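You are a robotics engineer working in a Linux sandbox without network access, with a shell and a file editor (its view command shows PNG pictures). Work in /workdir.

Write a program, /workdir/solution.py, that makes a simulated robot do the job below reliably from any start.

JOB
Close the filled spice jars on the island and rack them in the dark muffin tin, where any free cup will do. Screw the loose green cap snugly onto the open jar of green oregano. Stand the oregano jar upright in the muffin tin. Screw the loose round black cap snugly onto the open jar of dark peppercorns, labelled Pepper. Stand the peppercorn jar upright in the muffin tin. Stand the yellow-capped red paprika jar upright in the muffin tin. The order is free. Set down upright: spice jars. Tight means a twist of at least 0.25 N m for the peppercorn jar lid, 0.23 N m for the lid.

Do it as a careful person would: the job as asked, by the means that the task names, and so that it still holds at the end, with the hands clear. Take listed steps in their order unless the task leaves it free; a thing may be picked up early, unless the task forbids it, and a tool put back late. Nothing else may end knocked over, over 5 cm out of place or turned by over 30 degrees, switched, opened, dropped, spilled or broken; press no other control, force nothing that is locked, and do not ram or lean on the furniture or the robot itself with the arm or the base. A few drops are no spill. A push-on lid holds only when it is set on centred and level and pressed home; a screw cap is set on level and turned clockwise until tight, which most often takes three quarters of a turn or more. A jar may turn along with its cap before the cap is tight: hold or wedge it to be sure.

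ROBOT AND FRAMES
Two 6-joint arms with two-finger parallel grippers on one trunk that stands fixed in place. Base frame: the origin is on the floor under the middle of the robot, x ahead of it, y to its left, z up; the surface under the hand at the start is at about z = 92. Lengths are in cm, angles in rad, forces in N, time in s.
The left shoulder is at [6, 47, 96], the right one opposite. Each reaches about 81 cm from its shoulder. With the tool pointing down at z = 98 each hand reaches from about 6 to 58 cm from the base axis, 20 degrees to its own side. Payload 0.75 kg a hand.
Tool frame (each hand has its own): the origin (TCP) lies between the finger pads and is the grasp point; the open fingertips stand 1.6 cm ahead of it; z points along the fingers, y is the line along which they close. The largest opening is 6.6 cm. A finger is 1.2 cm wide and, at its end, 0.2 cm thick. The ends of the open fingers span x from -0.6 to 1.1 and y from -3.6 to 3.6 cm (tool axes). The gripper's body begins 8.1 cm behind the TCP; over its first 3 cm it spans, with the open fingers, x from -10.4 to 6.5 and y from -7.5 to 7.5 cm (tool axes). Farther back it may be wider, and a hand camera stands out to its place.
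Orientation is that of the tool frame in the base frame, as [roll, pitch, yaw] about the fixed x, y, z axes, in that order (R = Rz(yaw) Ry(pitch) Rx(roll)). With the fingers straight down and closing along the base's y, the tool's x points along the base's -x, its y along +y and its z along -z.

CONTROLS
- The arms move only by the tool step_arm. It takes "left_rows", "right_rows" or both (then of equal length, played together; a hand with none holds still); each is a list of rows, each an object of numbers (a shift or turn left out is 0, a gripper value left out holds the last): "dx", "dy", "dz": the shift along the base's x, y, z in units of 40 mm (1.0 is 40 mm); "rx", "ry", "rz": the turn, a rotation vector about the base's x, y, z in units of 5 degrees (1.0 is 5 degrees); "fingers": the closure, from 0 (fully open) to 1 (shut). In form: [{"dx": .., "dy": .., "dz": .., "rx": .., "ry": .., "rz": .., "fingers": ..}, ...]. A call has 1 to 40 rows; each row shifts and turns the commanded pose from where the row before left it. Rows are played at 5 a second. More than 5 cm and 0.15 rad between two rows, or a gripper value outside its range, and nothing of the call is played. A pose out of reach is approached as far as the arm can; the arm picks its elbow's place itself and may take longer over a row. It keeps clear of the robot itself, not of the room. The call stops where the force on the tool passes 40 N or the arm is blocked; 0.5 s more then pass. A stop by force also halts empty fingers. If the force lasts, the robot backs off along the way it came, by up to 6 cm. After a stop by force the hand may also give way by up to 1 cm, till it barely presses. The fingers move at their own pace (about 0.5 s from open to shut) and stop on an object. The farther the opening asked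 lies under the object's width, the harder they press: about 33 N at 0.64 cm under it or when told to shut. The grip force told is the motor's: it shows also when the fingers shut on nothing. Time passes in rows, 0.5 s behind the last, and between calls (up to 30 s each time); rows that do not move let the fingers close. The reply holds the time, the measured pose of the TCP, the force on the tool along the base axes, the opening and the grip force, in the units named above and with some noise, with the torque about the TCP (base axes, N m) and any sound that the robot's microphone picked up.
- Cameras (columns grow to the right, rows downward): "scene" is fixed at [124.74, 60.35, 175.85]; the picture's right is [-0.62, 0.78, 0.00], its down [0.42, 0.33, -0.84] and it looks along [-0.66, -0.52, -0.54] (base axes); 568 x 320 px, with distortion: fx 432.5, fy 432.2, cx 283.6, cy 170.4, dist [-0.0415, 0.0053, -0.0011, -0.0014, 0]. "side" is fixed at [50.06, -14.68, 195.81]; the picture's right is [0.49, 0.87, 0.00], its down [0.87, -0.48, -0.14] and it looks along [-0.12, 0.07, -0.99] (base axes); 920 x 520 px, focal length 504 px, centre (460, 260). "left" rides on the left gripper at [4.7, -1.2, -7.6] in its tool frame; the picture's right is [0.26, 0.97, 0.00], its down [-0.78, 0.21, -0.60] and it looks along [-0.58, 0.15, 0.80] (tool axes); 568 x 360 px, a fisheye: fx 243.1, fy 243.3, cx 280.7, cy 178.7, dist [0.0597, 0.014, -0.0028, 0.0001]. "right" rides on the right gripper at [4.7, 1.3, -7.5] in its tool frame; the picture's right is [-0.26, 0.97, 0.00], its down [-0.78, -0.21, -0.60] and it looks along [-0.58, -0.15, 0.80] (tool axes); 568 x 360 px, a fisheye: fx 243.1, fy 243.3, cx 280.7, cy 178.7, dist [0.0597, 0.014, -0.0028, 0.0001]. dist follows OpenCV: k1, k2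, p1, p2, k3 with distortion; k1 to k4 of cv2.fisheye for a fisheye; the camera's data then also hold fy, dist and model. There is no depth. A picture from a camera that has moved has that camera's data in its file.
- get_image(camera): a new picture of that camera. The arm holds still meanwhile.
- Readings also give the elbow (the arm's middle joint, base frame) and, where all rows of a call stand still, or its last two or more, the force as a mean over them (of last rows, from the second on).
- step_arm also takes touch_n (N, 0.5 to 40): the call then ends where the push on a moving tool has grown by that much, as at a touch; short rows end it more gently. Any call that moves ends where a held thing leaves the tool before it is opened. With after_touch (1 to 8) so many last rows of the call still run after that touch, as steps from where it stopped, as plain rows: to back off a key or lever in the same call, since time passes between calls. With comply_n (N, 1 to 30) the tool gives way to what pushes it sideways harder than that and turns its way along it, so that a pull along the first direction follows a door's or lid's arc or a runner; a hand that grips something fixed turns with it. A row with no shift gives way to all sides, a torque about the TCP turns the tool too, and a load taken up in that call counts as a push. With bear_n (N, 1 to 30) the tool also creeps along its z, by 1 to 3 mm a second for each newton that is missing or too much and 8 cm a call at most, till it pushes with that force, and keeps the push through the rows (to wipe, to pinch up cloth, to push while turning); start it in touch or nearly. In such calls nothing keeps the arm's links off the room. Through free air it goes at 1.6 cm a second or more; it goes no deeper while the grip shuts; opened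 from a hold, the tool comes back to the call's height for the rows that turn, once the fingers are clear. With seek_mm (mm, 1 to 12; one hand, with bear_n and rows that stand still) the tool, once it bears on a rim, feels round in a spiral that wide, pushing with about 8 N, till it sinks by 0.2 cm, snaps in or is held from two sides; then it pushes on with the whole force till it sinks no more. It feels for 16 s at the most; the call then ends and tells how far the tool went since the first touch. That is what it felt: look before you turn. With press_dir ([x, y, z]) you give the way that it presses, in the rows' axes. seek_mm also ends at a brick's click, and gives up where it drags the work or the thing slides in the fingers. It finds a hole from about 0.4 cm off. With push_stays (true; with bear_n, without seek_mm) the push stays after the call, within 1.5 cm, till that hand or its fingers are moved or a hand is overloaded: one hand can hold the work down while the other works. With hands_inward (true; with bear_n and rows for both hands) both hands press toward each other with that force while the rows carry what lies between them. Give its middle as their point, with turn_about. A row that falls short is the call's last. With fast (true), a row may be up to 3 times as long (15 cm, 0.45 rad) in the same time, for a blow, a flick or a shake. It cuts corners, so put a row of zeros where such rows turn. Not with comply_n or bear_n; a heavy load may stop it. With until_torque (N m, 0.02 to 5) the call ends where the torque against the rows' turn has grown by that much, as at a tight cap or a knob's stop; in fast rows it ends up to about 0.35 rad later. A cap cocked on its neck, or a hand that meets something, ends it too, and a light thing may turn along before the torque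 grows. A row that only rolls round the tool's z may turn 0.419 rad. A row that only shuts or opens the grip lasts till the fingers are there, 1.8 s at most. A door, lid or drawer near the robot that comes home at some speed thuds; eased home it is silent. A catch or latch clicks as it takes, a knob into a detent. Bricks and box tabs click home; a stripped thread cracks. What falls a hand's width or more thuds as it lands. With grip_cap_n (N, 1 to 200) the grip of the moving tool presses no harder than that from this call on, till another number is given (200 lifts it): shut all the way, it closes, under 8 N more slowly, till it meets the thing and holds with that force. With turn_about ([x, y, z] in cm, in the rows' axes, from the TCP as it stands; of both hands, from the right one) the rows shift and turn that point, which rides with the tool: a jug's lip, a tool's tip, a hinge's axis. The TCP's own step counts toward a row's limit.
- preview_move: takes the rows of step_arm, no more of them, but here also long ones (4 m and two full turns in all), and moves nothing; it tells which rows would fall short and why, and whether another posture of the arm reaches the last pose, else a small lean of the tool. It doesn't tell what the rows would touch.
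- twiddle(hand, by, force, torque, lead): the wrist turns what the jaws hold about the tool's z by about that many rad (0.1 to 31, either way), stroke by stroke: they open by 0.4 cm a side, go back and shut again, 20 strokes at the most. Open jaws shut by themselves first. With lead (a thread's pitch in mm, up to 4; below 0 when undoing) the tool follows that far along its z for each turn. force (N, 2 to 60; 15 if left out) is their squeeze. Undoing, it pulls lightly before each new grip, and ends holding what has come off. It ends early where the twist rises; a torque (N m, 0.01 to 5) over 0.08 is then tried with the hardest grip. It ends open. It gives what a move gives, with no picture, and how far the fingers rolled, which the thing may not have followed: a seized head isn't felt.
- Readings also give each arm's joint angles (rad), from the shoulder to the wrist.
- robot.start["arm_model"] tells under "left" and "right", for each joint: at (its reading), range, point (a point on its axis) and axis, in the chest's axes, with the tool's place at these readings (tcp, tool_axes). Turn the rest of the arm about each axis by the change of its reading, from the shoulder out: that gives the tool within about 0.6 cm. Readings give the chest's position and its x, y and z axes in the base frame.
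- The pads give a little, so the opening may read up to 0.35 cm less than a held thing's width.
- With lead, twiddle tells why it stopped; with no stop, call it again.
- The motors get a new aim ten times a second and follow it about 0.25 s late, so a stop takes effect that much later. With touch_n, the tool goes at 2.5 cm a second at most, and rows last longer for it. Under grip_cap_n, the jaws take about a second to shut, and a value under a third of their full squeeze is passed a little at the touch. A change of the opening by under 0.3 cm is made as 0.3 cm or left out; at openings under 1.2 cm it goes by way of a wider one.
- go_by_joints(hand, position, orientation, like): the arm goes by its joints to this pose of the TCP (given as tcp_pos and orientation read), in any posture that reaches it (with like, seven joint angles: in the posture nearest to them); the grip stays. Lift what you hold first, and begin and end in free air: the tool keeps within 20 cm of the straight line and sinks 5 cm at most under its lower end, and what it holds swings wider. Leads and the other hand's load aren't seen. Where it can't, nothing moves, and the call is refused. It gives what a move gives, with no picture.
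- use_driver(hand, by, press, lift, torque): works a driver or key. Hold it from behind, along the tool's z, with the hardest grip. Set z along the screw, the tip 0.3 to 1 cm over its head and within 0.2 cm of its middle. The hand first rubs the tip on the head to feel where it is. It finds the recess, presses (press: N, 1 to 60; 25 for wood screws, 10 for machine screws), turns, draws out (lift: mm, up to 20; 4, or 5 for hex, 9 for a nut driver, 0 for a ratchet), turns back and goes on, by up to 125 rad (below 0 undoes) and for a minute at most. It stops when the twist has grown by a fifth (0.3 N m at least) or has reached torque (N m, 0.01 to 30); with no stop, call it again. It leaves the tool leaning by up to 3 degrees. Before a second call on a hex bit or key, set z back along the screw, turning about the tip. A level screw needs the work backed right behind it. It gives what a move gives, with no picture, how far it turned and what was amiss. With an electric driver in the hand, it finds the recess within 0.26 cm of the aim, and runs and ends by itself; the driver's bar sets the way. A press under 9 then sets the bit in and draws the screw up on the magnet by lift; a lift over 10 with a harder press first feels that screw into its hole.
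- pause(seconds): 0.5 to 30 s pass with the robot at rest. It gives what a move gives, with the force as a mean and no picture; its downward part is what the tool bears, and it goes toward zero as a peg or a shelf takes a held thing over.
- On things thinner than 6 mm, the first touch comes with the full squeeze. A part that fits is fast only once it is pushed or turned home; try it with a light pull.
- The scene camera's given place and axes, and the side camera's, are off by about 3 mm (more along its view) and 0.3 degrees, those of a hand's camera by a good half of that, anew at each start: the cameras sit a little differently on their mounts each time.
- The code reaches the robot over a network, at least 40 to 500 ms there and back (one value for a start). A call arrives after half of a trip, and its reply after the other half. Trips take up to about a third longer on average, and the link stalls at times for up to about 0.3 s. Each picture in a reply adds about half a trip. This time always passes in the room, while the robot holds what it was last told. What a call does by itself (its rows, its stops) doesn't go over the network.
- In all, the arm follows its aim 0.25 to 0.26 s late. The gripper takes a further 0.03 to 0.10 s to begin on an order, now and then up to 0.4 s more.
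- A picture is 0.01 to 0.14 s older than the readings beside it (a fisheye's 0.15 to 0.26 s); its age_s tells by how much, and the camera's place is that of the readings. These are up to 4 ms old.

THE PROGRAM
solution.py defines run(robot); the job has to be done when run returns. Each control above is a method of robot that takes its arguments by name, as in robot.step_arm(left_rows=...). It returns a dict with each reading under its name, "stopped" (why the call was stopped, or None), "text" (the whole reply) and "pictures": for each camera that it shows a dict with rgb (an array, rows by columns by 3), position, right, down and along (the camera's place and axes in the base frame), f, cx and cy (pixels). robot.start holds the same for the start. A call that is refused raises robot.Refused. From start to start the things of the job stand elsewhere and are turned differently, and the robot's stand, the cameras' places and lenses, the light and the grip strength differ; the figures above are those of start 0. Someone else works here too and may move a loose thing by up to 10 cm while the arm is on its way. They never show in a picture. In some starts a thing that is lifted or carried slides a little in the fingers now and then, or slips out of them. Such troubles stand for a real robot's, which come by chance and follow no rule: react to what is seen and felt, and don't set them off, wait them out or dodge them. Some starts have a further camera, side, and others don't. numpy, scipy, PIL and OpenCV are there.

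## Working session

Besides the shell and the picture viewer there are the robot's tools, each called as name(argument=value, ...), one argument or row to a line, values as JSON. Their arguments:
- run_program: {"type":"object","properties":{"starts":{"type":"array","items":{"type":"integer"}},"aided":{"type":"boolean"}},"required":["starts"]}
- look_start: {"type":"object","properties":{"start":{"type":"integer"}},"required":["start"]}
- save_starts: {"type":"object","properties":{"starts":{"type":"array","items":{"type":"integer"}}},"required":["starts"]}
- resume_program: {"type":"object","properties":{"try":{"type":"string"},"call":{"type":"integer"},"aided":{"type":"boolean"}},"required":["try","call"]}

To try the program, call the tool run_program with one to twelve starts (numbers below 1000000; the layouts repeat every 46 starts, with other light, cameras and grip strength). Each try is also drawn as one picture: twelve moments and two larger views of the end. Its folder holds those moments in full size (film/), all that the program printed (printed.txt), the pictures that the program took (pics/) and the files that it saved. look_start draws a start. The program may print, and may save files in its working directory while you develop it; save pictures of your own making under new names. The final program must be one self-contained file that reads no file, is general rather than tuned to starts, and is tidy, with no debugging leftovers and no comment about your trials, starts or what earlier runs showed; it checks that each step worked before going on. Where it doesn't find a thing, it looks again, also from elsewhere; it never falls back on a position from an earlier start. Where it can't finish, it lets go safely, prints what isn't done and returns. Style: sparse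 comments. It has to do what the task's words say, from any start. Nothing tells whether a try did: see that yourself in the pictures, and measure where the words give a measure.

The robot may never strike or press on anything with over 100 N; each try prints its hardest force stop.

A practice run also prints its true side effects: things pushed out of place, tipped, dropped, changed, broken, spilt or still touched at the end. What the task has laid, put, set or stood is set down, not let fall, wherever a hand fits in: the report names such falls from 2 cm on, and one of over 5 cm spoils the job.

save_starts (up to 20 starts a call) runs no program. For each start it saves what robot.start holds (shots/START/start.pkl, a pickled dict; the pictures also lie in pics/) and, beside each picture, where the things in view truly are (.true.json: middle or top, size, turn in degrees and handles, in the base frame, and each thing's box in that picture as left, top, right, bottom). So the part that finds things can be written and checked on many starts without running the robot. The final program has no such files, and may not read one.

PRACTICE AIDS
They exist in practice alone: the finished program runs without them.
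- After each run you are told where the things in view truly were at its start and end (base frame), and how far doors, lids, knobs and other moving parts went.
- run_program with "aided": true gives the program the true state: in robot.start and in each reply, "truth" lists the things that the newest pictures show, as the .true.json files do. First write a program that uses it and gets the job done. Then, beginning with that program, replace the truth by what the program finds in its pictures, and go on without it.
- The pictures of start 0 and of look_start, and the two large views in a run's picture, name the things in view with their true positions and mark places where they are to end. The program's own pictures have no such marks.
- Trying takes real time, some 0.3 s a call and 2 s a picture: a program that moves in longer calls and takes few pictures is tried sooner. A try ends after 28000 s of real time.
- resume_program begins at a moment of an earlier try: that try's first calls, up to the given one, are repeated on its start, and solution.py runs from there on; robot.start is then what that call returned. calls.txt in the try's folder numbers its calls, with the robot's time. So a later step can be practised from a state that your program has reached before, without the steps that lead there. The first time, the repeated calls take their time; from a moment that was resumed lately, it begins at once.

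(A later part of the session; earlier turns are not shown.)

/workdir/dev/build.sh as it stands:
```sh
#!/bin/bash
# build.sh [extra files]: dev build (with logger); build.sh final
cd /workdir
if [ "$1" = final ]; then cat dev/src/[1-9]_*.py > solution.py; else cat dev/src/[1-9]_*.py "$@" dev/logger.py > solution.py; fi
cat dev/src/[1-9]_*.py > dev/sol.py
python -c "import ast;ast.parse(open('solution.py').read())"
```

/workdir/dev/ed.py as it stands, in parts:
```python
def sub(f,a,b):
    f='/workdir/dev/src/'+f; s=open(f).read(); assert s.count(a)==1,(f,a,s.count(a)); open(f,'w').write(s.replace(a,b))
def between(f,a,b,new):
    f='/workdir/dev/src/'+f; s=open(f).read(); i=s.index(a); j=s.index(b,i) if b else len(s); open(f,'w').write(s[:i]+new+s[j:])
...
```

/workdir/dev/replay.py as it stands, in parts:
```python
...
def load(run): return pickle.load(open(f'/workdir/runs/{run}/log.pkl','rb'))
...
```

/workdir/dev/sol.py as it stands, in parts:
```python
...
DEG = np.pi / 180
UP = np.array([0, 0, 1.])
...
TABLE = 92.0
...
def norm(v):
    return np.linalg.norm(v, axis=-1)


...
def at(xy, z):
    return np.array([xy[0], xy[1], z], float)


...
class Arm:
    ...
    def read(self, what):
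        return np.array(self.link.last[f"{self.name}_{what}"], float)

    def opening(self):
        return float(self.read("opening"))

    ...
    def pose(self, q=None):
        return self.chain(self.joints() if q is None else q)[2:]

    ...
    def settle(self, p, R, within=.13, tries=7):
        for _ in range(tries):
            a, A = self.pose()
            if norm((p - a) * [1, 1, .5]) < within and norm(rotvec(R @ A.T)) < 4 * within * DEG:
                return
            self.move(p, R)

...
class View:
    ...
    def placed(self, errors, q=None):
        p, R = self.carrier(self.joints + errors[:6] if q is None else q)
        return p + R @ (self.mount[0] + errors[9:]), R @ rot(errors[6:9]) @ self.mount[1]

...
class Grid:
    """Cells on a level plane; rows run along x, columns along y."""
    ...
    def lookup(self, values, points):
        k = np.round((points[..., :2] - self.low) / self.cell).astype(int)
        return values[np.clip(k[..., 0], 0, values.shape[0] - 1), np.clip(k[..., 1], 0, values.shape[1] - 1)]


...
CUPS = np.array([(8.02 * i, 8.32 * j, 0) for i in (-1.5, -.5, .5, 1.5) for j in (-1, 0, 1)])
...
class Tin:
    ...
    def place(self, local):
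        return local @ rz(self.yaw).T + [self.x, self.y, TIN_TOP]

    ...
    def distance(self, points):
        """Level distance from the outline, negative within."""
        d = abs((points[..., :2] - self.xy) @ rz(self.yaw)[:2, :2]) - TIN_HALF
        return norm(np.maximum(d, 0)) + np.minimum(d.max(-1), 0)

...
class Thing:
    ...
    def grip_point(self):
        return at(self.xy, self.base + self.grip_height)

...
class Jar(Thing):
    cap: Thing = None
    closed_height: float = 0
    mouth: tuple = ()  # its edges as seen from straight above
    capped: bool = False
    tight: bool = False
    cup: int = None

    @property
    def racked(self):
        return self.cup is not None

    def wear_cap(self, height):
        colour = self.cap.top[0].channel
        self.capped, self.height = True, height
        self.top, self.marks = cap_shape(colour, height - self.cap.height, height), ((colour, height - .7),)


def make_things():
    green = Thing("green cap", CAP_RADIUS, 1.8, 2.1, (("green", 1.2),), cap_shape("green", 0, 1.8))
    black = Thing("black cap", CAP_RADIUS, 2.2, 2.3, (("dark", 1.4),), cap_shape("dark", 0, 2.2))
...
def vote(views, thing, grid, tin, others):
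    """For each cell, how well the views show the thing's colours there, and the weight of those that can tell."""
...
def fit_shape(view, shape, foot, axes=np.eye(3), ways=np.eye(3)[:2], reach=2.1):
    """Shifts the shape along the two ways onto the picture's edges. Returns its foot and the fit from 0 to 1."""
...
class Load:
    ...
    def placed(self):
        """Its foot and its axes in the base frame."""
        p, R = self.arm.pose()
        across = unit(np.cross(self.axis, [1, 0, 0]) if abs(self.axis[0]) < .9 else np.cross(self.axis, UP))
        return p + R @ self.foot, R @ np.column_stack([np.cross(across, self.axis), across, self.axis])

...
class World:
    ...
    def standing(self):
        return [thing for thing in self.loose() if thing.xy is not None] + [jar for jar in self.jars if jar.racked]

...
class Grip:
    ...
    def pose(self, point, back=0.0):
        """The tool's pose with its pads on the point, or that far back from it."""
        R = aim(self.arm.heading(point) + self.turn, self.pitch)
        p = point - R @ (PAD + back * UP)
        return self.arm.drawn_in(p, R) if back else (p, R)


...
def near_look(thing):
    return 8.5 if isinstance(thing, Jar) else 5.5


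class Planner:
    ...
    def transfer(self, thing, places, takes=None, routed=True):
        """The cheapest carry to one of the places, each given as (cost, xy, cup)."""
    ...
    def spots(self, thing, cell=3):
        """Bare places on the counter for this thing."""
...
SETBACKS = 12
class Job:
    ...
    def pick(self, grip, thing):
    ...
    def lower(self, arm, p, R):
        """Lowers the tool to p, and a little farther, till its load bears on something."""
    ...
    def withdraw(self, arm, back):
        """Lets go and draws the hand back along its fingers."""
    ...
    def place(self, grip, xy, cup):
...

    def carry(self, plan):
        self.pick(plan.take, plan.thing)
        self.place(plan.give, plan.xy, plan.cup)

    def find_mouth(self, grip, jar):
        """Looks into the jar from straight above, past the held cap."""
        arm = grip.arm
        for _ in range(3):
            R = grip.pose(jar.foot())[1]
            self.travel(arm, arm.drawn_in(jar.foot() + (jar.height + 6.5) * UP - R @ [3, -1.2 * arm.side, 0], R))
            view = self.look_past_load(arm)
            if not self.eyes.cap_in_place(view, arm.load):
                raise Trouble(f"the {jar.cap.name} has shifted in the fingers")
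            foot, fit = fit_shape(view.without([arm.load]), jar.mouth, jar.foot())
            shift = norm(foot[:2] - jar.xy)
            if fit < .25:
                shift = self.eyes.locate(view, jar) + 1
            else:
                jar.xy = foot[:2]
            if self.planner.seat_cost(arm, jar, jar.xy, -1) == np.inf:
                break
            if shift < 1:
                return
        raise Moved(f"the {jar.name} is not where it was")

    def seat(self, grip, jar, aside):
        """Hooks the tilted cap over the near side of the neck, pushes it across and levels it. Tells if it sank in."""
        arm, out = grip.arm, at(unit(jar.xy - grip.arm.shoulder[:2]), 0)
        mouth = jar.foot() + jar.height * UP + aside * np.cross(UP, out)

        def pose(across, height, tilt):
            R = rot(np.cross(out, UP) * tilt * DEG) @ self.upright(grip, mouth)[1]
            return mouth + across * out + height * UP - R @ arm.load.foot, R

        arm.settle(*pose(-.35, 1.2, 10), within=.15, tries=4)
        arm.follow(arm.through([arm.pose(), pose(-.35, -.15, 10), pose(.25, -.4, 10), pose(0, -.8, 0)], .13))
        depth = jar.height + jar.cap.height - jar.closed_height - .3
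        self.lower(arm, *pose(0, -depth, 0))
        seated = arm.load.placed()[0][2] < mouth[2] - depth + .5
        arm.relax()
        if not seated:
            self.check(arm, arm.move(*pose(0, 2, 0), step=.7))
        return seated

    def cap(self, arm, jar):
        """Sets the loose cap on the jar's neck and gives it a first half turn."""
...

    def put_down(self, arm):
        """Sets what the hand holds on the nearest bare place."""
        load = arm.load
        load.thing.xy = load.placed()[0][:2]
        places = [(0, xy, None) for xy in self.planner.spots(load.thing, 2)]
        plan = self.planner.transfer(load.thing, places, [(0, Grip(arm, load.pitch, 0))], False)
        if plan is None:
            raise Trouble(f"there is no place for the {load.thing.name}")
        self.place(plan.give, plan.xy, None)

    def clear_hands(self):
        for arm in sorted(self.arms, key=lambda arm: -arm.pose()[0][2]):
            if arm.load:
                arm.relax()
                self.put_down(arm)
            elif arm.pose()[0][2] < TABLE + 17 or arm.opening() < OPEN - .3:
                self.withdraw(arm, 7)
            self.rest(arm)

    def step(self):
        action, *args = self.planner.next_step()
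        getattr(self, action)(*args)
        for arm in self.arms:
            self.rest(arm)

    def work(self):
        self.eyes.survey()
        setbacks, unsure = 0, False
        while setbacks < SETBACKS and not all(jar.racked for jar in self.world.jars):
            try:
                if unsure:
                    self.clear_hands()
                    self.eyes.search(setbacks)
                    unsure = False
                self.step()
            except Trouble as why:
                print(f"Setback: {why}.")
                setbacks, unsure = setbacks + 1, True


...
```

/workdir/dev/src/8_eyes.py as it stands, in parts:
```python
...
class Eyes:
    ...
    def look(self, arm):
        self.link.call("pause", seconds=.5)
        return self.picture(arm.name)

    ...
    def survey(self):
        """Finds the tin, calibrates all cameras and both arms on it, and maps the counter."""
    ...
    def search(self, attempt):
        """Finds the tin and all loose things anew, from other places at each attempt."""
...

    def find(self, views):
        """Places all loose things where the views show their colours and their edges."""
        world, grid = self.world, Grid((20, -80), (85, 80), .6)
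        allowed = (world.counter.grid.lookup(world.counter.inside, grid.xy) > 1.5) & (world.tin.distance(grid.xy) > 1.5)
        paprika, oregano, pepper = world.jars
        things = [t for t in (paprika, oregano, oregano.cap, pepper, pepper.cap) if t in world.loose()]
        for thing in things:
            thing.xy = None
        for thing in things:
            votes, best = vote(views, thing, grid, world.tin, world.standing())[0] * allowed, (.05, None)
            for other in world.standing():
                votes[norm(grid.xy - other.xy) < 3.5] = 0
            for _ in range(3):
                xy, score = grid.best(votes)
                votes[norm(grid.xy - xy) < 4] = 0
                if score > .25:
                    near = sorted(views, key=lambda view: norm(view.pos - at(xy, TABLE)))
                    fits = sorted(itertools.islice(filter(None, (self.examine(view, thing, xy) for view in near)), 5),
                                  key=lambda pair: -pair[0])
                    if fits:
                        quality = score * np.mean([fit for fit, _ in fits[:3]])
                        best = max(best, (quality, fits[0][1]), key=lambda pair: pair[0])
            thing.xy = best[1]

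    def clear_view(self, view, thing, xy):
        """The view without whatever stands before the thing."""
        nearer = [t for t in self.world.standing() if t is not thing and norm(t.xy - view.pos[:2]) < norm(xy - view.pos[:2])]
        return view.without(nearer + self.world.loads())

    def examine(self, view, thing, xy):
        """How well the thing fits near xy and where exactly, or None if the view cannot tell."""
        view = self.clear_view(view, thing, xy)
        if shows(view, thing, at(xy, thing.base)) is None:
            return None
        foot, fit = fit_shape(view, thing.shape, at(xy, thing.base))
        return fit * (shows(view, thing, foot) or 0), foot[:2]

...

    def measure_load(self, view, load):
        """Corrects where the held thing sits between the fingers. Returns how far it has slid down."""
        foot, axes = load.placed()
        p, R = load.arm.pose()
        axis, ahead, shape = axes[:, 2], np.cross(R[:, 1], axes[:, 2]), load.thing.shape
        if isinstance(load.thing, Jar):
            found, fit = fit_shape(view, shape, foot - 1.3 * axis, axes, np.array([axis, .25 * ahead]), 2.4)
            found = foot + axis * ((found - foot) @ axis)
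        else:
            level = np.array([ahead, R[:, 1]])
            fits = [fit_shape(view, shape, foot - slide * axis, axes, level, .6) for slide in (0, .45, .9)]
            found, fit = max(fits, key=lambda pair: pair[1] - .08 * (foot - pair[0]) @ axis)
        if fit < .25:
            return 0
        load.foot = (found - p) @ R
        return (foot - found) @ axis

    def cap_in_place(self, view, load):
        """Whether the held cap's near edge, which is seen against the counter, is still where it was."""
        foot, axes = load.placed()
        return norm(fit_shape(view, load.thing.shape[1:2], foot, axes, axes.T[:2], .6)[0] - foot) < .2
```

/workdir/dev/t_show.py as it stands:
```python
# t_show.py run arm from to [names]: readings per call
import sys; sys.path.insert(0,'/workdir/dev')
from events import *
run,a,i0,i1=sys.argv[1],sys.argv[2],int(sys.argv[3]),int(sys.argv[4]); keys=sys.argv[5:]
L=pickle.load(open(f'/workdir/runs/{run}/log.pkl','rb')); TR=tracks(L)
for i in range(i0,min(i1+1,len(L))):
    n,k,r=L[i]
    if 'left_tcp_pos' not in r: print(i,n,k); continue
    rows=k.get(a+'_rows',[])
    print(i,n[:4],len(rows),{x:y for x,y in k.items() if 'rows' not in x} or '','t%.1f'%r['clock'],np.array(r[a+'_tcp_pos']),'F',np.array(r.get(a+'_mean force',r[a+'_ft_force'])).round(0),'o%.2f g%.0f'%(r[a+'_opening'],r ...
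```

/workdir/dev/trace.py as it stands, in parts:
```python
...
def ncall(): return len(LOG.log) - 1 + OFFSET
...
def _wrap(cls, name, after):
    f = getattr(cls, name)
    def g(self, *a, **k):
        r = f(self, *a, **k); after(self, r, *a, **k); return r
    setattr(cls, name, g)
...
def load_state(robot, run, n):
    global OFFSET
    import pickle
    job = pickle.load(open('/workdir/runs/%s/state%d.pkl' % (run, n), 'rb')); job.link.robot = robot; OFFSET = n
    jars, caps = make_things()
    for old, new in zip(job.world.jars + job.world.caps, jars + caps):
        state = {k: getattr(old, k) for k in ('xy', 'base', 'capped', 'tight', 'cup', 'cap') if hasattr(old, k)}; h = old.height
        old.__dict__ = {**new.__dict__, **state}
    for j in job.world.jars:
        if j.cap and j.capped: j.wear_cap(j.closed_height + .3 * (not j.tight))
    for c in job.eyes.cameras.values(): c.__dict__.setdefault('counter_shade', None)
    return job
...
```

```bash
cd /workdir; python - <<'EOF'
import sys; sys.path.insert(0,'/workdir/dev'); from ed import *
sub(E,"[0] - foot) < .2","[0] - foot) < .3")
sub(TH,'''    capped: bool = False
    tight: bool = False
    cup: int = None

''','''    offered: bool = False  # its cap has been brought to its neck
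    capped: bool = False
    tight: bool = False
    cup: int = None

    def __post_init__(self):
        self.when_open = self.height, self.top, self.marks

''')
sub(TH,'''((colour, height - .7),)
''','''((colour, height - .7),)

    def lose_cap(self):
        self.capped, (self.height, self.top, self.marks) = False, self.when_open
''')
between(E,'    def find(self','    def clear_view','''    def spot(self, views, thing):
        """The place where the views show the thing's colours and edges best: how well, and where."""
        world, grid = self.world, Grid((20, -80), (85, 80), .6)
        votes, best = vote(views, thing, grid, world.tin, world.standing())[0], (.05, None)
        votes *= (world.counter.grid.lookup(world.counter.inside, grid.xy) > 1.5) & (world.tin.distance(grid.xy) > 1.5)
        for other in world.standing():
            votes[norm(grid.xy - other.xy) < 3.5] = 0
        for _ in range(3):
            xy, score = grid.best(votes)
            votes[norm(grid.xy - xy) < 4] = 0
            if score > .25:
                near = sorted(views, key=lambda view: norm(view.pos - at(xy, TABLE)))
                fits = sorted(itertools.islice(filter(None, (self.examine(view, thing, xy) for view in near)), 5),
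                              key=lambda pair: -pair[0])
                if fits:
                    best = max(best, (score * np.mean([fit for fit, _ in fits[:3]]), fits[0][1]), key=lambda pair: pair[0])
        return best

    def find(self, views):
        """Places all loose things, and tells whether a cap that was brought to its jar sits on it."""
        jars = [jar for jar in self.world.jars if not jar.racked]
        for thing in jars + self.world.caps:
            thing.xy = None
        for jar in jars:
            if jar.offered and not jar.tight:
                jar.wear_cap(jar.closed_height + .15)
                on_jar, jar.xy = self.spot(views, jar)
                if on_jar < max(.15, self.spot(views, jar.cap)[0]):
                    jar.lose_cap()
                    jar.xy = None
            if jar.xy is None:
                jar.xy = self.spot(views, jar)[1]
            if not jar.capped:
                jar.cap.xy = self.spot(views, jar.cap)[1]

''')
sub(J,'''        arm.settle(*pose(-.35, 1.2, 10), within=.15, tries=4)
''','''        arm.settle(*pose(-.35, 1.2, 10), within=.15, tries=4)
        jar.offered = True
''')
between(J,'    def carry(','    def find_mouth','''    def carry(self, plan):
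        jar = plan.thing
        self.pick(plan.take, jar)
        self.place(plan.give, plan.xy, plan.cup)
        if plan.cup is not None and not self.eyes.stands(self.eyes.look(plan.give.arm), jar):
            print(f"The {jar.name} cannot be made out in its cup.")

''')
sub(E,'    def measure_load(','''    def stands(self, view, jar):
        """Whether the racked jar's cap is seen right above its cup."""
        cup = at(self.world.tin.place(CUPS[jar.cup]), jar.base)
        foot, fit = fit_shape(self.clear_view(view, jar, jar.xy), jar.top, cup)
        return fit > .25 and norm(foot - cup) < 1.3

    def measure_load(''')
between(J,'    def put_down(','    def clear_hands','''    def put_down(self, arm):
        """Sets what the hand holds on the nearest bare place, or failing that where it is."""
        load, (p, R) = arm.load, arm.pose()
        foot = load.placed()[0]
        load.thing.xy = foot[:2]
        places = [(0, xy, None) for xy in self.planner.spots(load.thing, 2)]
        plan = self.planner.transfer(load.thing, places, [(0, Grip(arm, load.pitch, 0))], False)
        if plan:
            return self.place(plan.give, plan.xy, None)
        self.lower(arm, p + (TABLE - foot[2]) * UP, R)
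        self.withdraw(arm, near_look(load.thing))

''')
between(J,'    def work(',None,'''    def undone(self):
        left = [f"the {jar.cap.name} is not tight on the {jar.name}" for jar in self.world.jars if not jar.tight]
        return left + [f"the {jar.name} is not in the muffin tin" for jar in self.world.jars if not jar.racked]

    def work(self):
        setbacks, unsure = 0, False
        while setbacks < SETBACKS and self.undone():
            try:
                if self.world.counter is None:
                    self.eyes.survey()
                elif unsure:
                    self.clear_hands()
                    self.eyes.search(setbacks)
                unsure = False
                self.step()
            except Trouble as why:
                print(f"Setback: {why}.")
                setbacks, unsure = setbacks + 1, True

    def let_go(self):
        for _ in range(3 if self.world.counter else 0):
            try:
                return self.clear_hands()
            except Trouble as why:
                print(f"While letting go: {why}.")


def run(robot):
    job = Job(robot)
    try:
        job.work()
    finally:
        job.let_go()
        print("Not done: " + "; ".join(job.undone()) + "." if job.undone() else "All three jars are closed and racked.")
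''')
s=open('/workdir/dev/trace.py').read()
s=s.replace("for k in ('xy', 'base', 'capped', 'tight', 'cup', 'cap')","for k in ('xy', 'base', 'capped', 'tight', 'cup', 'cap', 'offered')")
s+='''
def note(*a):
    with open('details.txt', 'a') as f: print('#%d' % ncall(), *a, file=f)
def tnear(thing, xy=None):
    T = [t for t in LOG.truth or [] if ('lid' in t['name'] if 'cap' in thing.name else t['name'].endswith('jar'))]
    return min(T, key=lambda t: norm(np.array(t['centre'][:2]) - (thing.xy if xy is None else xy)), default=None)
def terr(thing):
    t = tnear(thing); return None if t is None else (thing.xy - t['centre'][:2]).round(2)
_wrap(Eyes, 'locate', lambda s, r, v, t: note('loc', t.name[:3], 'd%.0f' % norm(v.pos - t.grip_point()), 'shift %.2f' % r, 'err', terr(t)))
def _ml(s, r, v, l):
    foot = l.placed()[0]; t = tnear(l.thing, foot[:2]); half = {'pap': 5, 'ore': 5, 'pep': 6.15, 'gre': .9, 'bla': 1.1}[l.thing.name[:3]]
    note('load', l.thing.name[:3], 'slide %.2f' % r, 'foot z %.2f' % foot[2], t and 'true %.2f t%d' % (t['centre'][2] - half, t['tilt']))
_wrap(Eyes, 'measure_load', _ml)
def _seat(s, r, g, j, aside):
    t, c = tnear(j), tnear(j.cap, j.xy); note('seat', j.name[:3], r, aside, t and (np.subtract(c['centre'], t['centre']).round(1), c['tilt'], t['tilt'])); print('S' if r else 's', end=' ')
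_wrap(Job, 'seat', _seat)
def _stands(s, r, v, j):
    cup = at(s.world.tin.place(CUPS[j.cup]), j.base); foot, fit = fit_shape(s.clear_view(v, j, j.xy), j.top, cup); t = tnear(j)
    note('stands', j.name[:3], r, '%.2f' % fit, (foot - cup)[:2], t and (t['centre'], t['tilt']))
_wrap(Eyes, 'stands', _stands)
def _sn(s, r, a):
    L = LOG.log; i = max(k for k in range(len(L)) if 'until_torque' in L[k][1])
    note('snug', r, ['%.0f:%.2f' % (x[2][a.name + '_joint angles'][6] / DEG, x[2][a.name + '_moment'][2]) for x in L[i - 1:]])
_wrap(Job, 'snug', _sn)
_wrap(Eyes, 'spot', lambda s, r, v, t: note('spot', t.name[:3], '%.2f' % r[0], r[1]))
_wrap(Job, 'grasp', lambda s, r, a, t: note('grasp', t.name[:3], a.opening()))
'''
open('/workdir/dev/trace.py','w').write(s)
EOF
dev/build.sh dev/trace.py; grep -n "world.counter" dev/src/8_eyes.py | head -20
```

```text
22:        if self.world.counter:
23:            classify(view, self.world.counter.points, self.world.standing() + self.world.loads())
85:        world.counter = Counter(views, tin)
88:        world.counter = Counter(views, tin, world.standing())
115:        votes *= (world.counter.grid.lookup(world.counter.inside, grid.xy) > 1.5) & (world.tin.distance(grid.xy) > 1.5)
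```

run_program(
  starts=[1,2,6,7,9,10,11,13],
  aided=true,
)

```text
start 1: the program ran to its end; ended at 880 s after 507 calls; force stops 0; side effects: none; picture: runs/022_start1/film.png
truly, at the start (base frame, cm): spice jar middle [43.1, 15.5, 97.0], turned -89.0 degrees; muffin tin middle [65.5, 15.9, 93.6], turned 85.0 degrees; peppercorn jar middle [38.0, -0.7, 98.1], turned -164.0 degrees; spice jar middle [47.4, -13.0, 97.0], turned 46.0 degrees; grill dial middle [60.7, -51.3, 97.3], turned to 0.0 degrees (shut 0.0, open 230.0); lid middle [47.4, -13.0, 101.4], turned 46.0 degrees; middle island drawer middle [46.4, -33.0, 77.6], slid to 0.0 (shut 0.0, open 37.0)
truly, at the end (base frame, cm): spice jar middle [55.8, 5.0, 97.4], turned 172.0 degrees; muffin tin middle [65.4, 16.0, 93.6], turned 83.0 degrees; peppercorn jar middle [58.6, 28.9, 98.5], turned -140.0 degrees; spice jar middle [65.0, 12.2, 97.4], turned 56.0 degrees; grill dial middle [60.7, -51.3, 97.3], turned to 0.0 degrees (shut 0.0, open 230.0); peppercorn jar lid middle [58.6, 28.9, 104.0], turned -33.0 degrees
truly, parts that move: grill dial turns from 0 (shut) to 230 (open) degrees: 0 at the start, 0 to 0 on the way, 0 at the end; middle island drawer slides from 0 (shut) to 370 (open) mm: 0 at the start, 0 to 0 on the way, 0 at the end; left island drawer slides from 0 (shut) to 370 (open) mm: 0 at the start, 0 to 0 on the way, 0 at the end
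#50 papR60>32,-6 #79 papR60>32,-10 #107 papL36=4 #137 Clore S #167 oreL60>32,20 #195 Tlore #241 oreL48=2 #274 pepL60>40,14 #306 Clpep !#325 Setback: the black cap has shifted in the fingers.
#360 Clpep s s s s S #428 Tlpep #481 pepL60=11 All three jars are closed and racked.
calls 508 pictures 90 cpu 40

start 2: the program ran to its end; ended at 305 s after 148 calls; force stops 4, the hardest at 40 N; side effects: tea towel on the floor; mug broken; lavender sprig was pushed out of place; lavender jar was pushed out of place; stored muffin tin was pushed out of place; tea towel was pushed out of place; picture: runs/022_start2/film.png
truly, at the start (base frame, cm): spice jar middle [39.5, 25.3, 97.0], turned -154.0 degrees; muffin tin middle [71.7, 14.6, 93.6], turned -97.0 degrees; peppercorn jar middle [48.3, 9.0, 98.1], turned 76.0 degrees; spice jar middle [37.3, -12.3, 97.0], turned -70.0 degrees; lid middle [40.0, 17.1, 92.9], turned -90.0 degrees; peppercorn jar lid middle [40.0, 3.1, 93.1], turned -90.0 degrees; lid middle [37.3, -12.3, 101.4], turned -70.0 degrees; grill dial middle [65.7, -36.3, 97.3], turned to 0.0 degrees (shut 0.0, open 230.0)
truly, at the end (base frame, cm): spice jar middle [39.5, 25.3, 97.0], turned -154.0 degrees; muffin tin middle [87.3, 50.4, 93.6], turned -133.0 degrees; peppercorn jar middle [48.3, 9.0, 98.1], turned 76.0 degrees; spice jar middle [71.7, 38.0, 97.2], turned -20.0 degrees; lid middle [70.8, 39.0, 101.4], turned -20.0 degrees; left island drawer middle [51.4, 36.0, 77.6], slid to 0.0 (shut 0.0, open 37.0); butter lump middle [101.4, 27.6, 93.8]; glass dish middle [101.5, 27.4, 93.5], turned -104.0 degrees; lid middle [40.0, 17.1, 92.9], turned -90.0 degrees; jar cap middle [102.3, 63.1, 103.2], turned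 -43.0 degrees; lavender jar middle [102.3, 63.1, 97.6], turned -43.0 degrees; small bowl middle [96.6, 4.2, 95.7], turned -90.0 degrees
truly, parts that move: grill dial turns from 0 (shut) to 230 (open) degrees: 0 at the start, 0 to 0 on the way, 0 at the end; middle island drawer slides from 0 (shut) to 370 (open) mm: 0 at the start, 0 to 0 on the way, 0 at the end; left island drawer slides from 0 (shut) to 370 (open) mm: 0 at the start, 0 to 0 on the way, 0 at the end
#58 papL26=7 !#61 Setback: step_arm was refused: row 6 steps farther than a row can; nothing moved.
#84 papL26=7 !#108 Setback: the muffin tin is not where it was.
   #110 step_arm heard: crash
   #116 step_arm stopped in row 2 (left hand): the force on the tool passed its limit at 40 
!#118 Setback: the paprika jar does not go down.
   #124 step_arm stopped in row 2 (left hand): the force on the tool passed its limit at 40 
   #127 step_arm stopped in row 7 (left hand): the force on the tool passed its limit at 40 
!#127 Setback: the left arm was stopped: stopped in row 7 (left hand): the force on the tool passed its limit at 40 N (the readings are from after the stop); the commanded pose is now the measured one.
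   #134 step_arm stopped in row 2 (left hand): the force on the tool passed its limit at 40 
!#137 Setback: the paprika jar does not go down.
!#137 Setback: step_arm was refused: row 1 steps farther than a row can; nothing moved.
!#137 Setback: step_arm was refused: row 1 steps farther than a row can; nothing moved.
!#137 Setback: step_arm was refused: row 1 steps farther than a row can; nothing moved.
!#137 Setback: step_arm was refused: row 1 steps farther than a row can; nothing moved.
!#137 Setback: step_arm was refused: row 1 steps farther than a row can; nothing moved.
!#137 Setback: step_arm was refused: row 1 steps farther than a row can; nothing moved.
!#137 Setback: step_arm was refused: row 1 steps farther than a row can; nothing moved.
!#137 While letting go: step_arm was refused: row 1 steps farther than a row can; nothing moved.
!#137 While letting go: step_arm was refused: row 1 steps farther than a row can; nothing moved.
!#137 While letting go: step_arm was refused: row 1 steps farther than a row can; nothing moved.
Not done: the green cap is not tight on the oregano jar; the black cap is not tight on the peppercorn jar; the paprika jar is not in the muffin tin; the oregano jar is not in the muffin tin; the peppercorn jar is not in the muffin tin.
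calls 138 pictures 37 cpu 25

start 6: the program ran to its end; ended at 972 s after 586 calls; force stops 0; side effects: peppercorn jar tipped; spice tipped; picture: runs/022_start6/film.png
truly, at the start (base frame, cm): spice jar middle [36.8, 11.6, 97.0], turned 116.0 degrees; muffin tin middle [62.0, -4.0, 93.6], turned -90.0 degrees; peppercorn jar middle [39.6, -5.1, 98.1], turned -37.0 degrees; spice jar middle [40.4, -29.8, 97.0], turned -116.0 degrees; peppercorn jar lid middle [35.0, -12.0, 93.1], turned -90.0 degrees; lid middle [35.0, 2.0, 92.9], turned -90.0 degrees; lid middle [40.4, -29.8, 101.4], turned -116.0 degrees; left island drawer middle [46.4, 21.0, 77.6], slid to 0.0 (shut 0.0, open 37.0)
truly, at the end (base frame, cm): spice jar middle [61.7, 8.3, 97.4], turned 26.0 degrees; muffin tin middle [61.8, -3.9, 93.6], turned -89.0 degrees; peppercorn jar middle [60.1, -14.1, 97.6], turned -106.0 degrees; spice jar middle [63.3, -6.5, 97.0], turned -91.0 degrees; grill dial middle [60.7, -51.3, 97.3], turned to 0.0 degrees (shut 0.0, open 230.0)
truly, parts that move: left island drawer slides from 0 (shut) to 370 (open) mm: 0 at the start, 0 to 0 on the way, 0 at the end; grill dial turns from 0 (shut) to 230 (open) degrees: 0 at the start, 0 to 0 on the way, 0 at the end; middle island drawer slides from 0 (shut) to 370 (open) mm: 0 at the start, 0 to 0 on the way, 0 at the end
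#50 papR36=4 !#67 Setback: the paprika jar slipped out of the right hand.
#93 Clore s s S #140 oreL60>34,12 #166 Tlore #212 oreL36=10 #246 pepR60>42,-16 #278 Crpep s S #316 Trpep #364 pepR36=4 The peppercorn jar cannot be made out in its cup.
!#396 Setback: no way was found to go on.
!#412 Setback: no way was found to go on.
!#434 Setback: no way was found to go on.
!#450 Setback: no way was found to go on.
!#472 Setback: no way was found to go on.
!#488 Setback: no way was found to go on.
!#510 Setback: no way was found to go on.
!#526 Setback: no way was found to go on.
!#548 Setback: no way was found to go on.
!#564 Setback: no way was found to go on.
!#586 Setback: no way was found to go on.
Not done: the paprika jar is not in the muffin tin.
calls 587 pictures 141 cpu 43

start 7: the program ran to its end; ended at 1653 s after 841 calls; force stops 0; side effects: none; picture: runs/022_start7/film.png
truly, at the start (base frame, cm): spice jar middle [46.3, 17.7, 97.0], turned -46.0 degrees; muffin tin middle [71.5, 16.0, 93.6], turned -96.0 degrees; peppercorn jar middle [51.2, 10.5, 98.1], turned 73.0 degrees; spice jar middle [33.7, -9.9, 97.0], turned 54.0 degrees; lid middle [40.0, 17.6, 92.9], turned -90.0 degrees; peppercorn jar lid middle [40.0, 3.6, 93.1], turned -90.0 degrees; lid middle [33.7, -9.9, 101.4], turned 54.0 degrees; grill dial middle [65.7, -36.3, 97.3], turned to 0.0 degrees (shut 0.0, open 230.0)
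truly, at the end (base frame, cm): spice jar middle [62.1, 5.1, 97.4], turned -179.0 degrees; muffin tin middle [71.5, 16.0, 93.6], turned -96.0 degrees; peppercorn jar middle [35.8, 10.7, 98.1], turned -50.0 degrees; spice jar middle [63.6, 21.0, 97.4], turned 94.0 degrees
truly, parts that move: grill dial turns from 0 (shut) to 230 (open) degrees: 0 at the start, 0 to 0 on the way, 0 at the end; left island drawer slides from 0 (shut) to 370 (open) mm: 0 at the start, 0 to 0 on the way, 0 at the end; middle island drawer slides from 0 (shut) to 370 (open) mm: 0 at the start, 0 to 0 on the way, 0 at the end
#50 papL48=8 #82 pepR26>36,10 #107 greL54>40,22 #131 Clore S #181 oreL36>40,-14 #207 Trore #257 oreL36=2 #290 blaR66>48,-12 #317 blaR78>36,2 #345 Clpep S #397 Tlpep #446 pepL48=11 !#455 Setback: the peppercorn jar is not where it was.
#481 pepL48=11 !#490 Setback: the peppercorn jar is not where it was.
#510 pepL48=11 !#519 Setback: the peppercorn jar is not where it was.
#545 pepL48=11 !#554 Setback: the peppercorn jar is not where it was.
#574 pepL48=11 !#583 Setback: the peppercorn jar is not where it was.
#609 pepL48=11 !#618 Setback: the peppercorn jar is not where it was.
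#638 pepL48=11 !#647 Setback: the peppercorn jar is not where it was.
#673 pepL48=11 !#682 Setback: the peppercorn jar is not where it was.
#702 pepL48=11 !#711 Setback: the peppercorn jar is not where it was.
#737 pepL48=11 !#746 Setback: the peppercorn jar is not where it was.
#766 pepL48=11 !#802 Setback: the peppercorn jar is not where it was.
#828 pepL48=11 !#837 Setback: the peppercorn jar is not where it was.
Not done: the peppercorn jar is not in the muffin tin.
calls 842 pictures 198 cpu 53

start 9: the program ran to its end; ended at 754 s after 487 calls; force stops 0; side effects: none; picture: runs/022_start9/film.png
truly, at the start (base frame, cm): spice jar middle [42.4, 11.1, 97.0], turned -142.0 degrees; muffin tin middle [62.0, -5.3, 93.6], turned -90.0 degrees; peppercorn jar middle [44.1, -6.1, 98.1], turned -168.0 degrees; spice jar middle [36.1, -26.3, 97.0], turned 50.0 degrees; lid middle [36.1, -26.3, 101.4], turned 50.0 degrees; peppercorn jar lid middle [35.0, -13.3, 93.1], turned -90.0 degrees; lid middle [35.0, 0.7, 92.9], turned -90.0 degrees; left island drawer middle [46.4, 21.0, 77.6], slid to 0.0 (shut 0.0, open 37.0)
truly, at the end (base frame, cm): spice jar middle [62.2, 6.7, 97.4], turned 127.0 degrees; muffin tin middle [62.2, -5.2, 93.6], turned -90.0 degrees; peppercorn jar middle [53.9, -17.2, 98.5], turned 109.0 degrees; spice jar middle [62.3, -9.1, 97.4], turned 50.0 degrees; grill dial middle [60.7, -51.3, 97.3], turned to 0.0 degrees (shut 0.0, open 230.0)
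truly, parts that move: left island drawer slides from 0 (shut) to 370 (open) mm: 0 at the start, 0 to 0 on the way, 0 at the end; grill dial turns from 0 (shut) to 230 (open) degrees: 0 at the start, 0 to 0 on the way, 0 at the end; middle island drawer slides from 0 (shut) to 370 (open) mm: 0 at the start, 0 to 0 on the way, 0 at the end
#50 papR36=4 #80 oreL60>40,14 #156 Clore s s s s s !#218 Setback: the green cap does not go onto the oregano jar.
#254 Clore S #283 Tlore #326 oreL36=10 #356 pepR60>42,-16 #388 Crpep S #420 Trpep #460 pepR60=2 All three jars are closed and racked.
calls 488 pictures 90 cpu 38

start 10: the program ran to its end; ended at 1399 s after 803 calls; force stops 0; side effects: peppercorn jar tipped; spice tipped; picture: runs/022_start10/film.png
truly, at the start (base frame, cm): spice jar middle [47.5, 3.5, 97.0], turned -48.0 degrees; muffin tin middle [67.0, -5.4, 93.6], turned -90.0 degrees; peppercorn jar middle [37.8, -20.8, 98.1], turned 124.0 degrees; spice jar middle [54.0, -32.2, 97.0], turned 52.0 degrees; peppercorn jar lid middle [40.0, -13.4, 93.1], turned -90.0 degrees; lid middle [54.0, -32.2, 101.4], turned 52.0 degrees; lid middle [40.0, 0.6, 92.9], turned -90.0 degrees
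truly, at the end (base frame, cm): spice jar middle [43.1, 10.0, 94.2], turned -127.0 degrees; muffin tin middle [64.5, -6.9, 93.6], turned -91.0 degrees; peppercorn jar middle [58.2, -8.7, 97.8], turned -28.0 degrees; spice jar middle [64.5, -18.8, 97.4], turned 61.0 degrees; grill dial middle [65.7, -51.3, 97.3], turned to 0.0 degrees (shut 0.0, open 230.0)
truly, parts that move: grill dial turns from 0 (shut) to 230 (open) degrees: 0 at the start, 0 to 0 on the way, 0 at the end; left island drawer slides from 0 (shut) to 370 (open) mm: 0 at the start, 0 to 0 on the way, 0 at the end; middle island drawer slides from 0 (shut) to 370 (open) mm: 0 at the start, 0 to 0 on the way, 0 at the end
#50 papR36=1 #88 Crpep s S #128 Trpep !#137 Setback: the peppercorn jar is not where it was.
#163 Trpep !#172 Setback: the peppercorn jar is not where it was.
#192 Trpep #244 pepR48=5 The peppercorn jar cannot be made out in its cup.
#274 oreL60>38,12 #300 greR66>36,4 #326 Clore s s s s s !#388 Setback: the green cap does not go onto the oregano jar.
#422 Clore s s S #469 Tlore #545 oreL36=11 !#567 Setback: the muffin tin is not where it was.
#594 oreL36=11 !#613 Setback: the muffin tin is not where it was.
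#646 oreL36=11 !#649 Setback: step_arm was refused: row 5 steps farther than a row can; nothing moved.
#666 oreL36=11 !#669 Setback: step_arm was refused: row 5 steps farther than a row can; nothing moved.
#692 oreL36=11 !#712 Setback: the muffin tin is not where it was.
!#741 Setback: no way was found to go on.
!#763 Setback: no way was found to go on.
!#779 Setback: no way was found to go on.
!#801 Setback: no way was found to go on.
Not done: the oregano jar is not in the muffin tin.
calls 802 pictures 179 cpu 57

start 11: the program ran to its end; ended at 1525 s after 878 calls; force stops 0; side effects: none; picture: runs/022_start11/film.png
truly, at the start (base frame, cm): spice jar middle [44.2, 19.8, 97.0], turned -142.0 degrees; muffin tin middle [62.5, 1.6, 93.6], turned 90.0 degrees; peppercorn jar middle [42.4, 2.9, 98.1], turned 118.0 degrees; spice jar middle [45.8, -26.8, 97.0], turned 169.0 degrees; peppercorn jar lid middle [35.0, -3.2, 93.1], turned -90.0 degrees; lid middle [35.0, 10.8, 92.9], turned -90.0 degrees; lid middle [45.8, -26.8, 101.4], turned 169.0 degrees; left island drawer middle [46.4, 11.0, 77.6], slid to 0.0 (shut 0.0, open 37.0)
truly, at the end (base frame, cm): spice jar middle [62.4, 5.6, 97.4], turned 119.0 degrees; muffin tin middle [62.5, 1.6, 93.6], turned 90.0 degrees; peppercorn jar middle [54.2, -10.3, 98.6], turned -36.0 degrees; spice jar middle [62.5, -10.4, 97.4], turned 175.0 degrees; grill dial middle [60.7, -61.3, 97.3], turned to 0.0 degrees (shut 0.0, open 230.0)
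truly, parts that move: left island drawer slides from 0 (shut) to 370 (open) mm: 0 at the start, 0 to 0 on the way, 0 at the end; grill dial turns from 0 (shut) to 230 (open) degrees: 0 at the start, 0 to 0 on the way, 0 at the end; middle island drawer slides from 0 (shut) to 370 (open) mm: 0 at the start, 0 to 0 on the way, 0 at the end
#50 papR36=1 #85 Clore s s s s s !#152 Setback: the green cap does not go onto the oregano jar.
#186 Clore s s s s s !#252 Setback: the green cap does not go onto the oregano jar.
#280 Clore s s s s s !#341 Setback: the green cap does not go onto the oregano jar.
#375 Clore s s s s s !#441 Setback: the green cap does not go onto the oregano jar.
#469 Clore s s s s s !#536 Setback: the green cap does not go onto the oregano jar.
#571 Clore s s s S #625 oreL60>36,20 #650 Tlore #697 oreL36=7 #729 pepR60>38,-12 #755 Crpep S #786 Trpep #847 pepR60=2 All three jars are closed and racked.
calls 879 pictures 151 cpu 70

start 13: the program ran to its end; ended at 951 s after 509 calls; force stops 0; side effects: none; picture: runs/022_start13/film.png
truly, at the start (base frame, cm): spice jar middle [29.6, 17.8, 97.0], turned 123.0 degrees; muffin tin middle [61.3, 12.8, 93.6], turned 85.0 degrees; peppercorn jar middle [32.7, 3.5, 98.1], turned 23.0 degrees; spice jar middle [32.0, -13.9, 97.0], turned 155.0 degrees; lid middle [28.8, 11.0, 92.9], turned -90.0 degrees; peppercorn jar lid middle [28.8, -3.0, 93.1], turned -90.0 degrees; lid middle [32.0, -13.9, 101.4], turned 155.0 degrees; grill dial middle [60.7, -51.3, 97.3], turned to 0.0 degrees (shut 0.0, open 230.0); left island drawer middle [46.4, 21.0, 77.6], slid to 0.0 (shut 0.0, open 37.0); middle island drawer middle [46.4, -33.0, 77.6], slid to 0.0 (shut 0.0, open 37.0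)
truly, at the end (base frame, cm): spice jar middle [70.6, 24.1, 97.4], turned 36.0 degrees; muffin tin middle [61.3, 12.8, 93.6], turned 85.0 degrees; peppercorn jar middle [39.2, 11.9, 98.1], turned -80.0 degrees; spice jar middle [51.9, 1.4, 97.4], turned 146.0 degrees; grill dial middle [60.7, -51.3, 97.3], turned to 0.0 degrees (shut 0.0, open 230.0)
truly, parts that move: grill dial turns from 0 (shut) to 230 (open) degrees: 0 at the start, 0 to 0 on the way, 0 at the end; left island drawer slides from 0 (shut) to 370 (open) mm: 0 at the start, 0 to 0 on the way, 0 at the end; middle island drawer slides from 0 (shut) to 370 (open) mm: 0 at the start, 0 to 0 on the way, 0 at the end
#50 papR36=2 #81 pepL75>38,12 #109 Clpep S #140 Tlpep !#149 Setback: the peppercorn jar is not where it was.
#175 Tlpep !#184 Setback: the peppercorn jar is not where it was.
#204 Clore s S #240 Tlore #289 oreL36=9 !#322 Setback: no way was found to go on.
!#344 Setback: no way was found to go on.
!#360 Setback: no way was found to go on.
#382 Tlpep !#391 Setback: the peppercorn jar is not where it was.
!#411 Setback: no way was found to go on.
!#433 Setback: no way was found to go on.
!#449 Setback: no way was found to go on.
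!#471 Setback: no way was found to go on.
!#487 Setback: no way was found to go on.
!#509 Setback: no way was found to go on.
Not done: the black cap is not tight on the peppercorn jar; the peppercorn jar is not in the muffin tin.
calls 510 pictures 135 cpu 43
```

```bash
cd /workdir; python dev/t_show.py 022_start2 left 96 112 spijar-12 muftin | cut -c1-200; python - <<'EOF'
import pickle, numpy as np
np.set_printoptions(precision=2,suppress=True,linewidth=170)
L=pickle.load(open('/workdir/runs/022_start2/log.pkl','rb'))
for i in (103,104,105,109,110):
    if 'left_joint angles' in L[i][2]: print(i,np.array(L[i][2]['left_joint angles']))
EOF
cat runs/022_start2/details.txt | tail -12
```

```text
96 step 1  t231.1 [ 34.6 -13.8  98.5] F [  4. -14.  -3.] o6.61 g0 muftin [71.7 14.6 93.6] t0 spijar [ 37.3 -12.3  97. ] t0
97 step 1  t232.2 [ 34.6 -13.7  98.4] F [  6. -17.  -2.] o6.61 g0 muftin [71.7 14.6 93.6] t0 spijar [ 37.3 -12.3  97. ] t0
98 step 1  t233.3 [ 34.5 -13.7  98.4] F [ 4. -8. -6.] o6.61 g0 muftin [71.7 14.6 93.6] t0 spijar [ 37.3 -12.3  97. ] t0
99 step 2  t234.9 [ 34.5 -13.6  98.4] F [ 3. -7. -2.] o4.17 g26 muftin [71.7 14.6 93.6] t0 spijar [ 36.4 -12.6  97. ] t0
100 step 3  t236.3 [ 34.4 -13.8 100.1] F [ -0.  -0. -10.] o4.17 g26 muftin [71.7 14.6 93.6] t0 spijar [ 36.8 -12.7  98.9] t0
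101 paus 0 {'seconds': 0.5} t237.7 [ 34.4 -13.8 100.2] F [ -0.  -0. -10.] o4.17 g26 muftin [71.7 14.6 93.6] t0 spijar [ 36.7 -12.8  99.1] t0
102 get_image {'camera': 'left'}
103 step 40  t247.9 [ 64.8   0.9 104.9] F [-10.   7.  -5.] o3.88 g25 muftin [73.5 19.7 93.6] t0 spijar [66.1  2.1 99. ] t12
104 step 10  t250.7 [ 70.6  15.3 103.4] F [ 25. -17.   0.] o3.88 g26 muftin [79.2 34.  93.6] t0 spijar [71.7 16.4 97.4] t13
105 paus 0 {'seconds': 0.5} t252.1 [ 70.7  15.7 103.4] F [ 24. -16.   0.] o3.88 g26 spijar [71.8 16.8 97.4] t13 muftin [79.4 34.4 93.6] t0
106 get_image {'camera': 'left'}
107 get_image {'camera': 'scene'}
108 get_image {'camera': 'side'}
109 step 2  t255.5 [ 70.7  15.7 103.3] F [ 2. -1.  0.] o3.88 g25 muftin [79.4 34.4 93.6] t0 spijar [71.8 16.8 97.3] t12
110 step 27  t262.2 [ 70.1  37.5 102.9] F [14.  3.  5.] o3.88 g26 muftin [87.2 50.2 93.6] t0 spijar [71.8 37.8 97.2] t18
111 paus 0 {'seconds': 0.5} t263.6 [ 70.1  37.5 102.9] F [14.  3.  5.] o3.88 g26 muftin [87.2 50.2 93.6] t0 spijar [71.8 37.8 97.2] t18
112 get_image {'camera': 'left'}
103 [ 0.7   0.84  0.    0.69 -0.29  0.45  0.23]
104 [ 0.46  0.7   0.    1.   -0.09  0.29  0.01]
105 [ 0.46  0.7   0.    1.   -0.09  0.29  0.01]
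109 [ 0.46  0.7   0.    1.   -0.09  0.29  0.  ]
110 [ 0.15  0.44  0.    1.49  0.44  0.01 -0.52]
#84 spot gre 0.66 [39.54 17.48]
#84 spot pep 0.29 [47.92  9.35]
#84 spot bla 0.64 [39.35  3.4 ]
#87 loc pap d22 shift 0.09 err [-0.5   0.18]
#90 loc pap d17 shift 0.25 err [-0.72  0.05]
#93 loc pap d13 shift 0.29 err [-0.47  0.2 ]
#99 grasp pap 4.17
#102 load pap slide -0.03 foot z 93.93 true 94.10 t0
#106 load pap slide 0.00 foot z 97.02 true 92.40 t13
#112 load pap slide 0.00 foot z 96.73 true 92.20 t18
#122 load pap slide 0.00 foot z 96.90 true 92.20 t19
#131 load pap slide 0.00 foot z 96.86 true 92.20 t17
```

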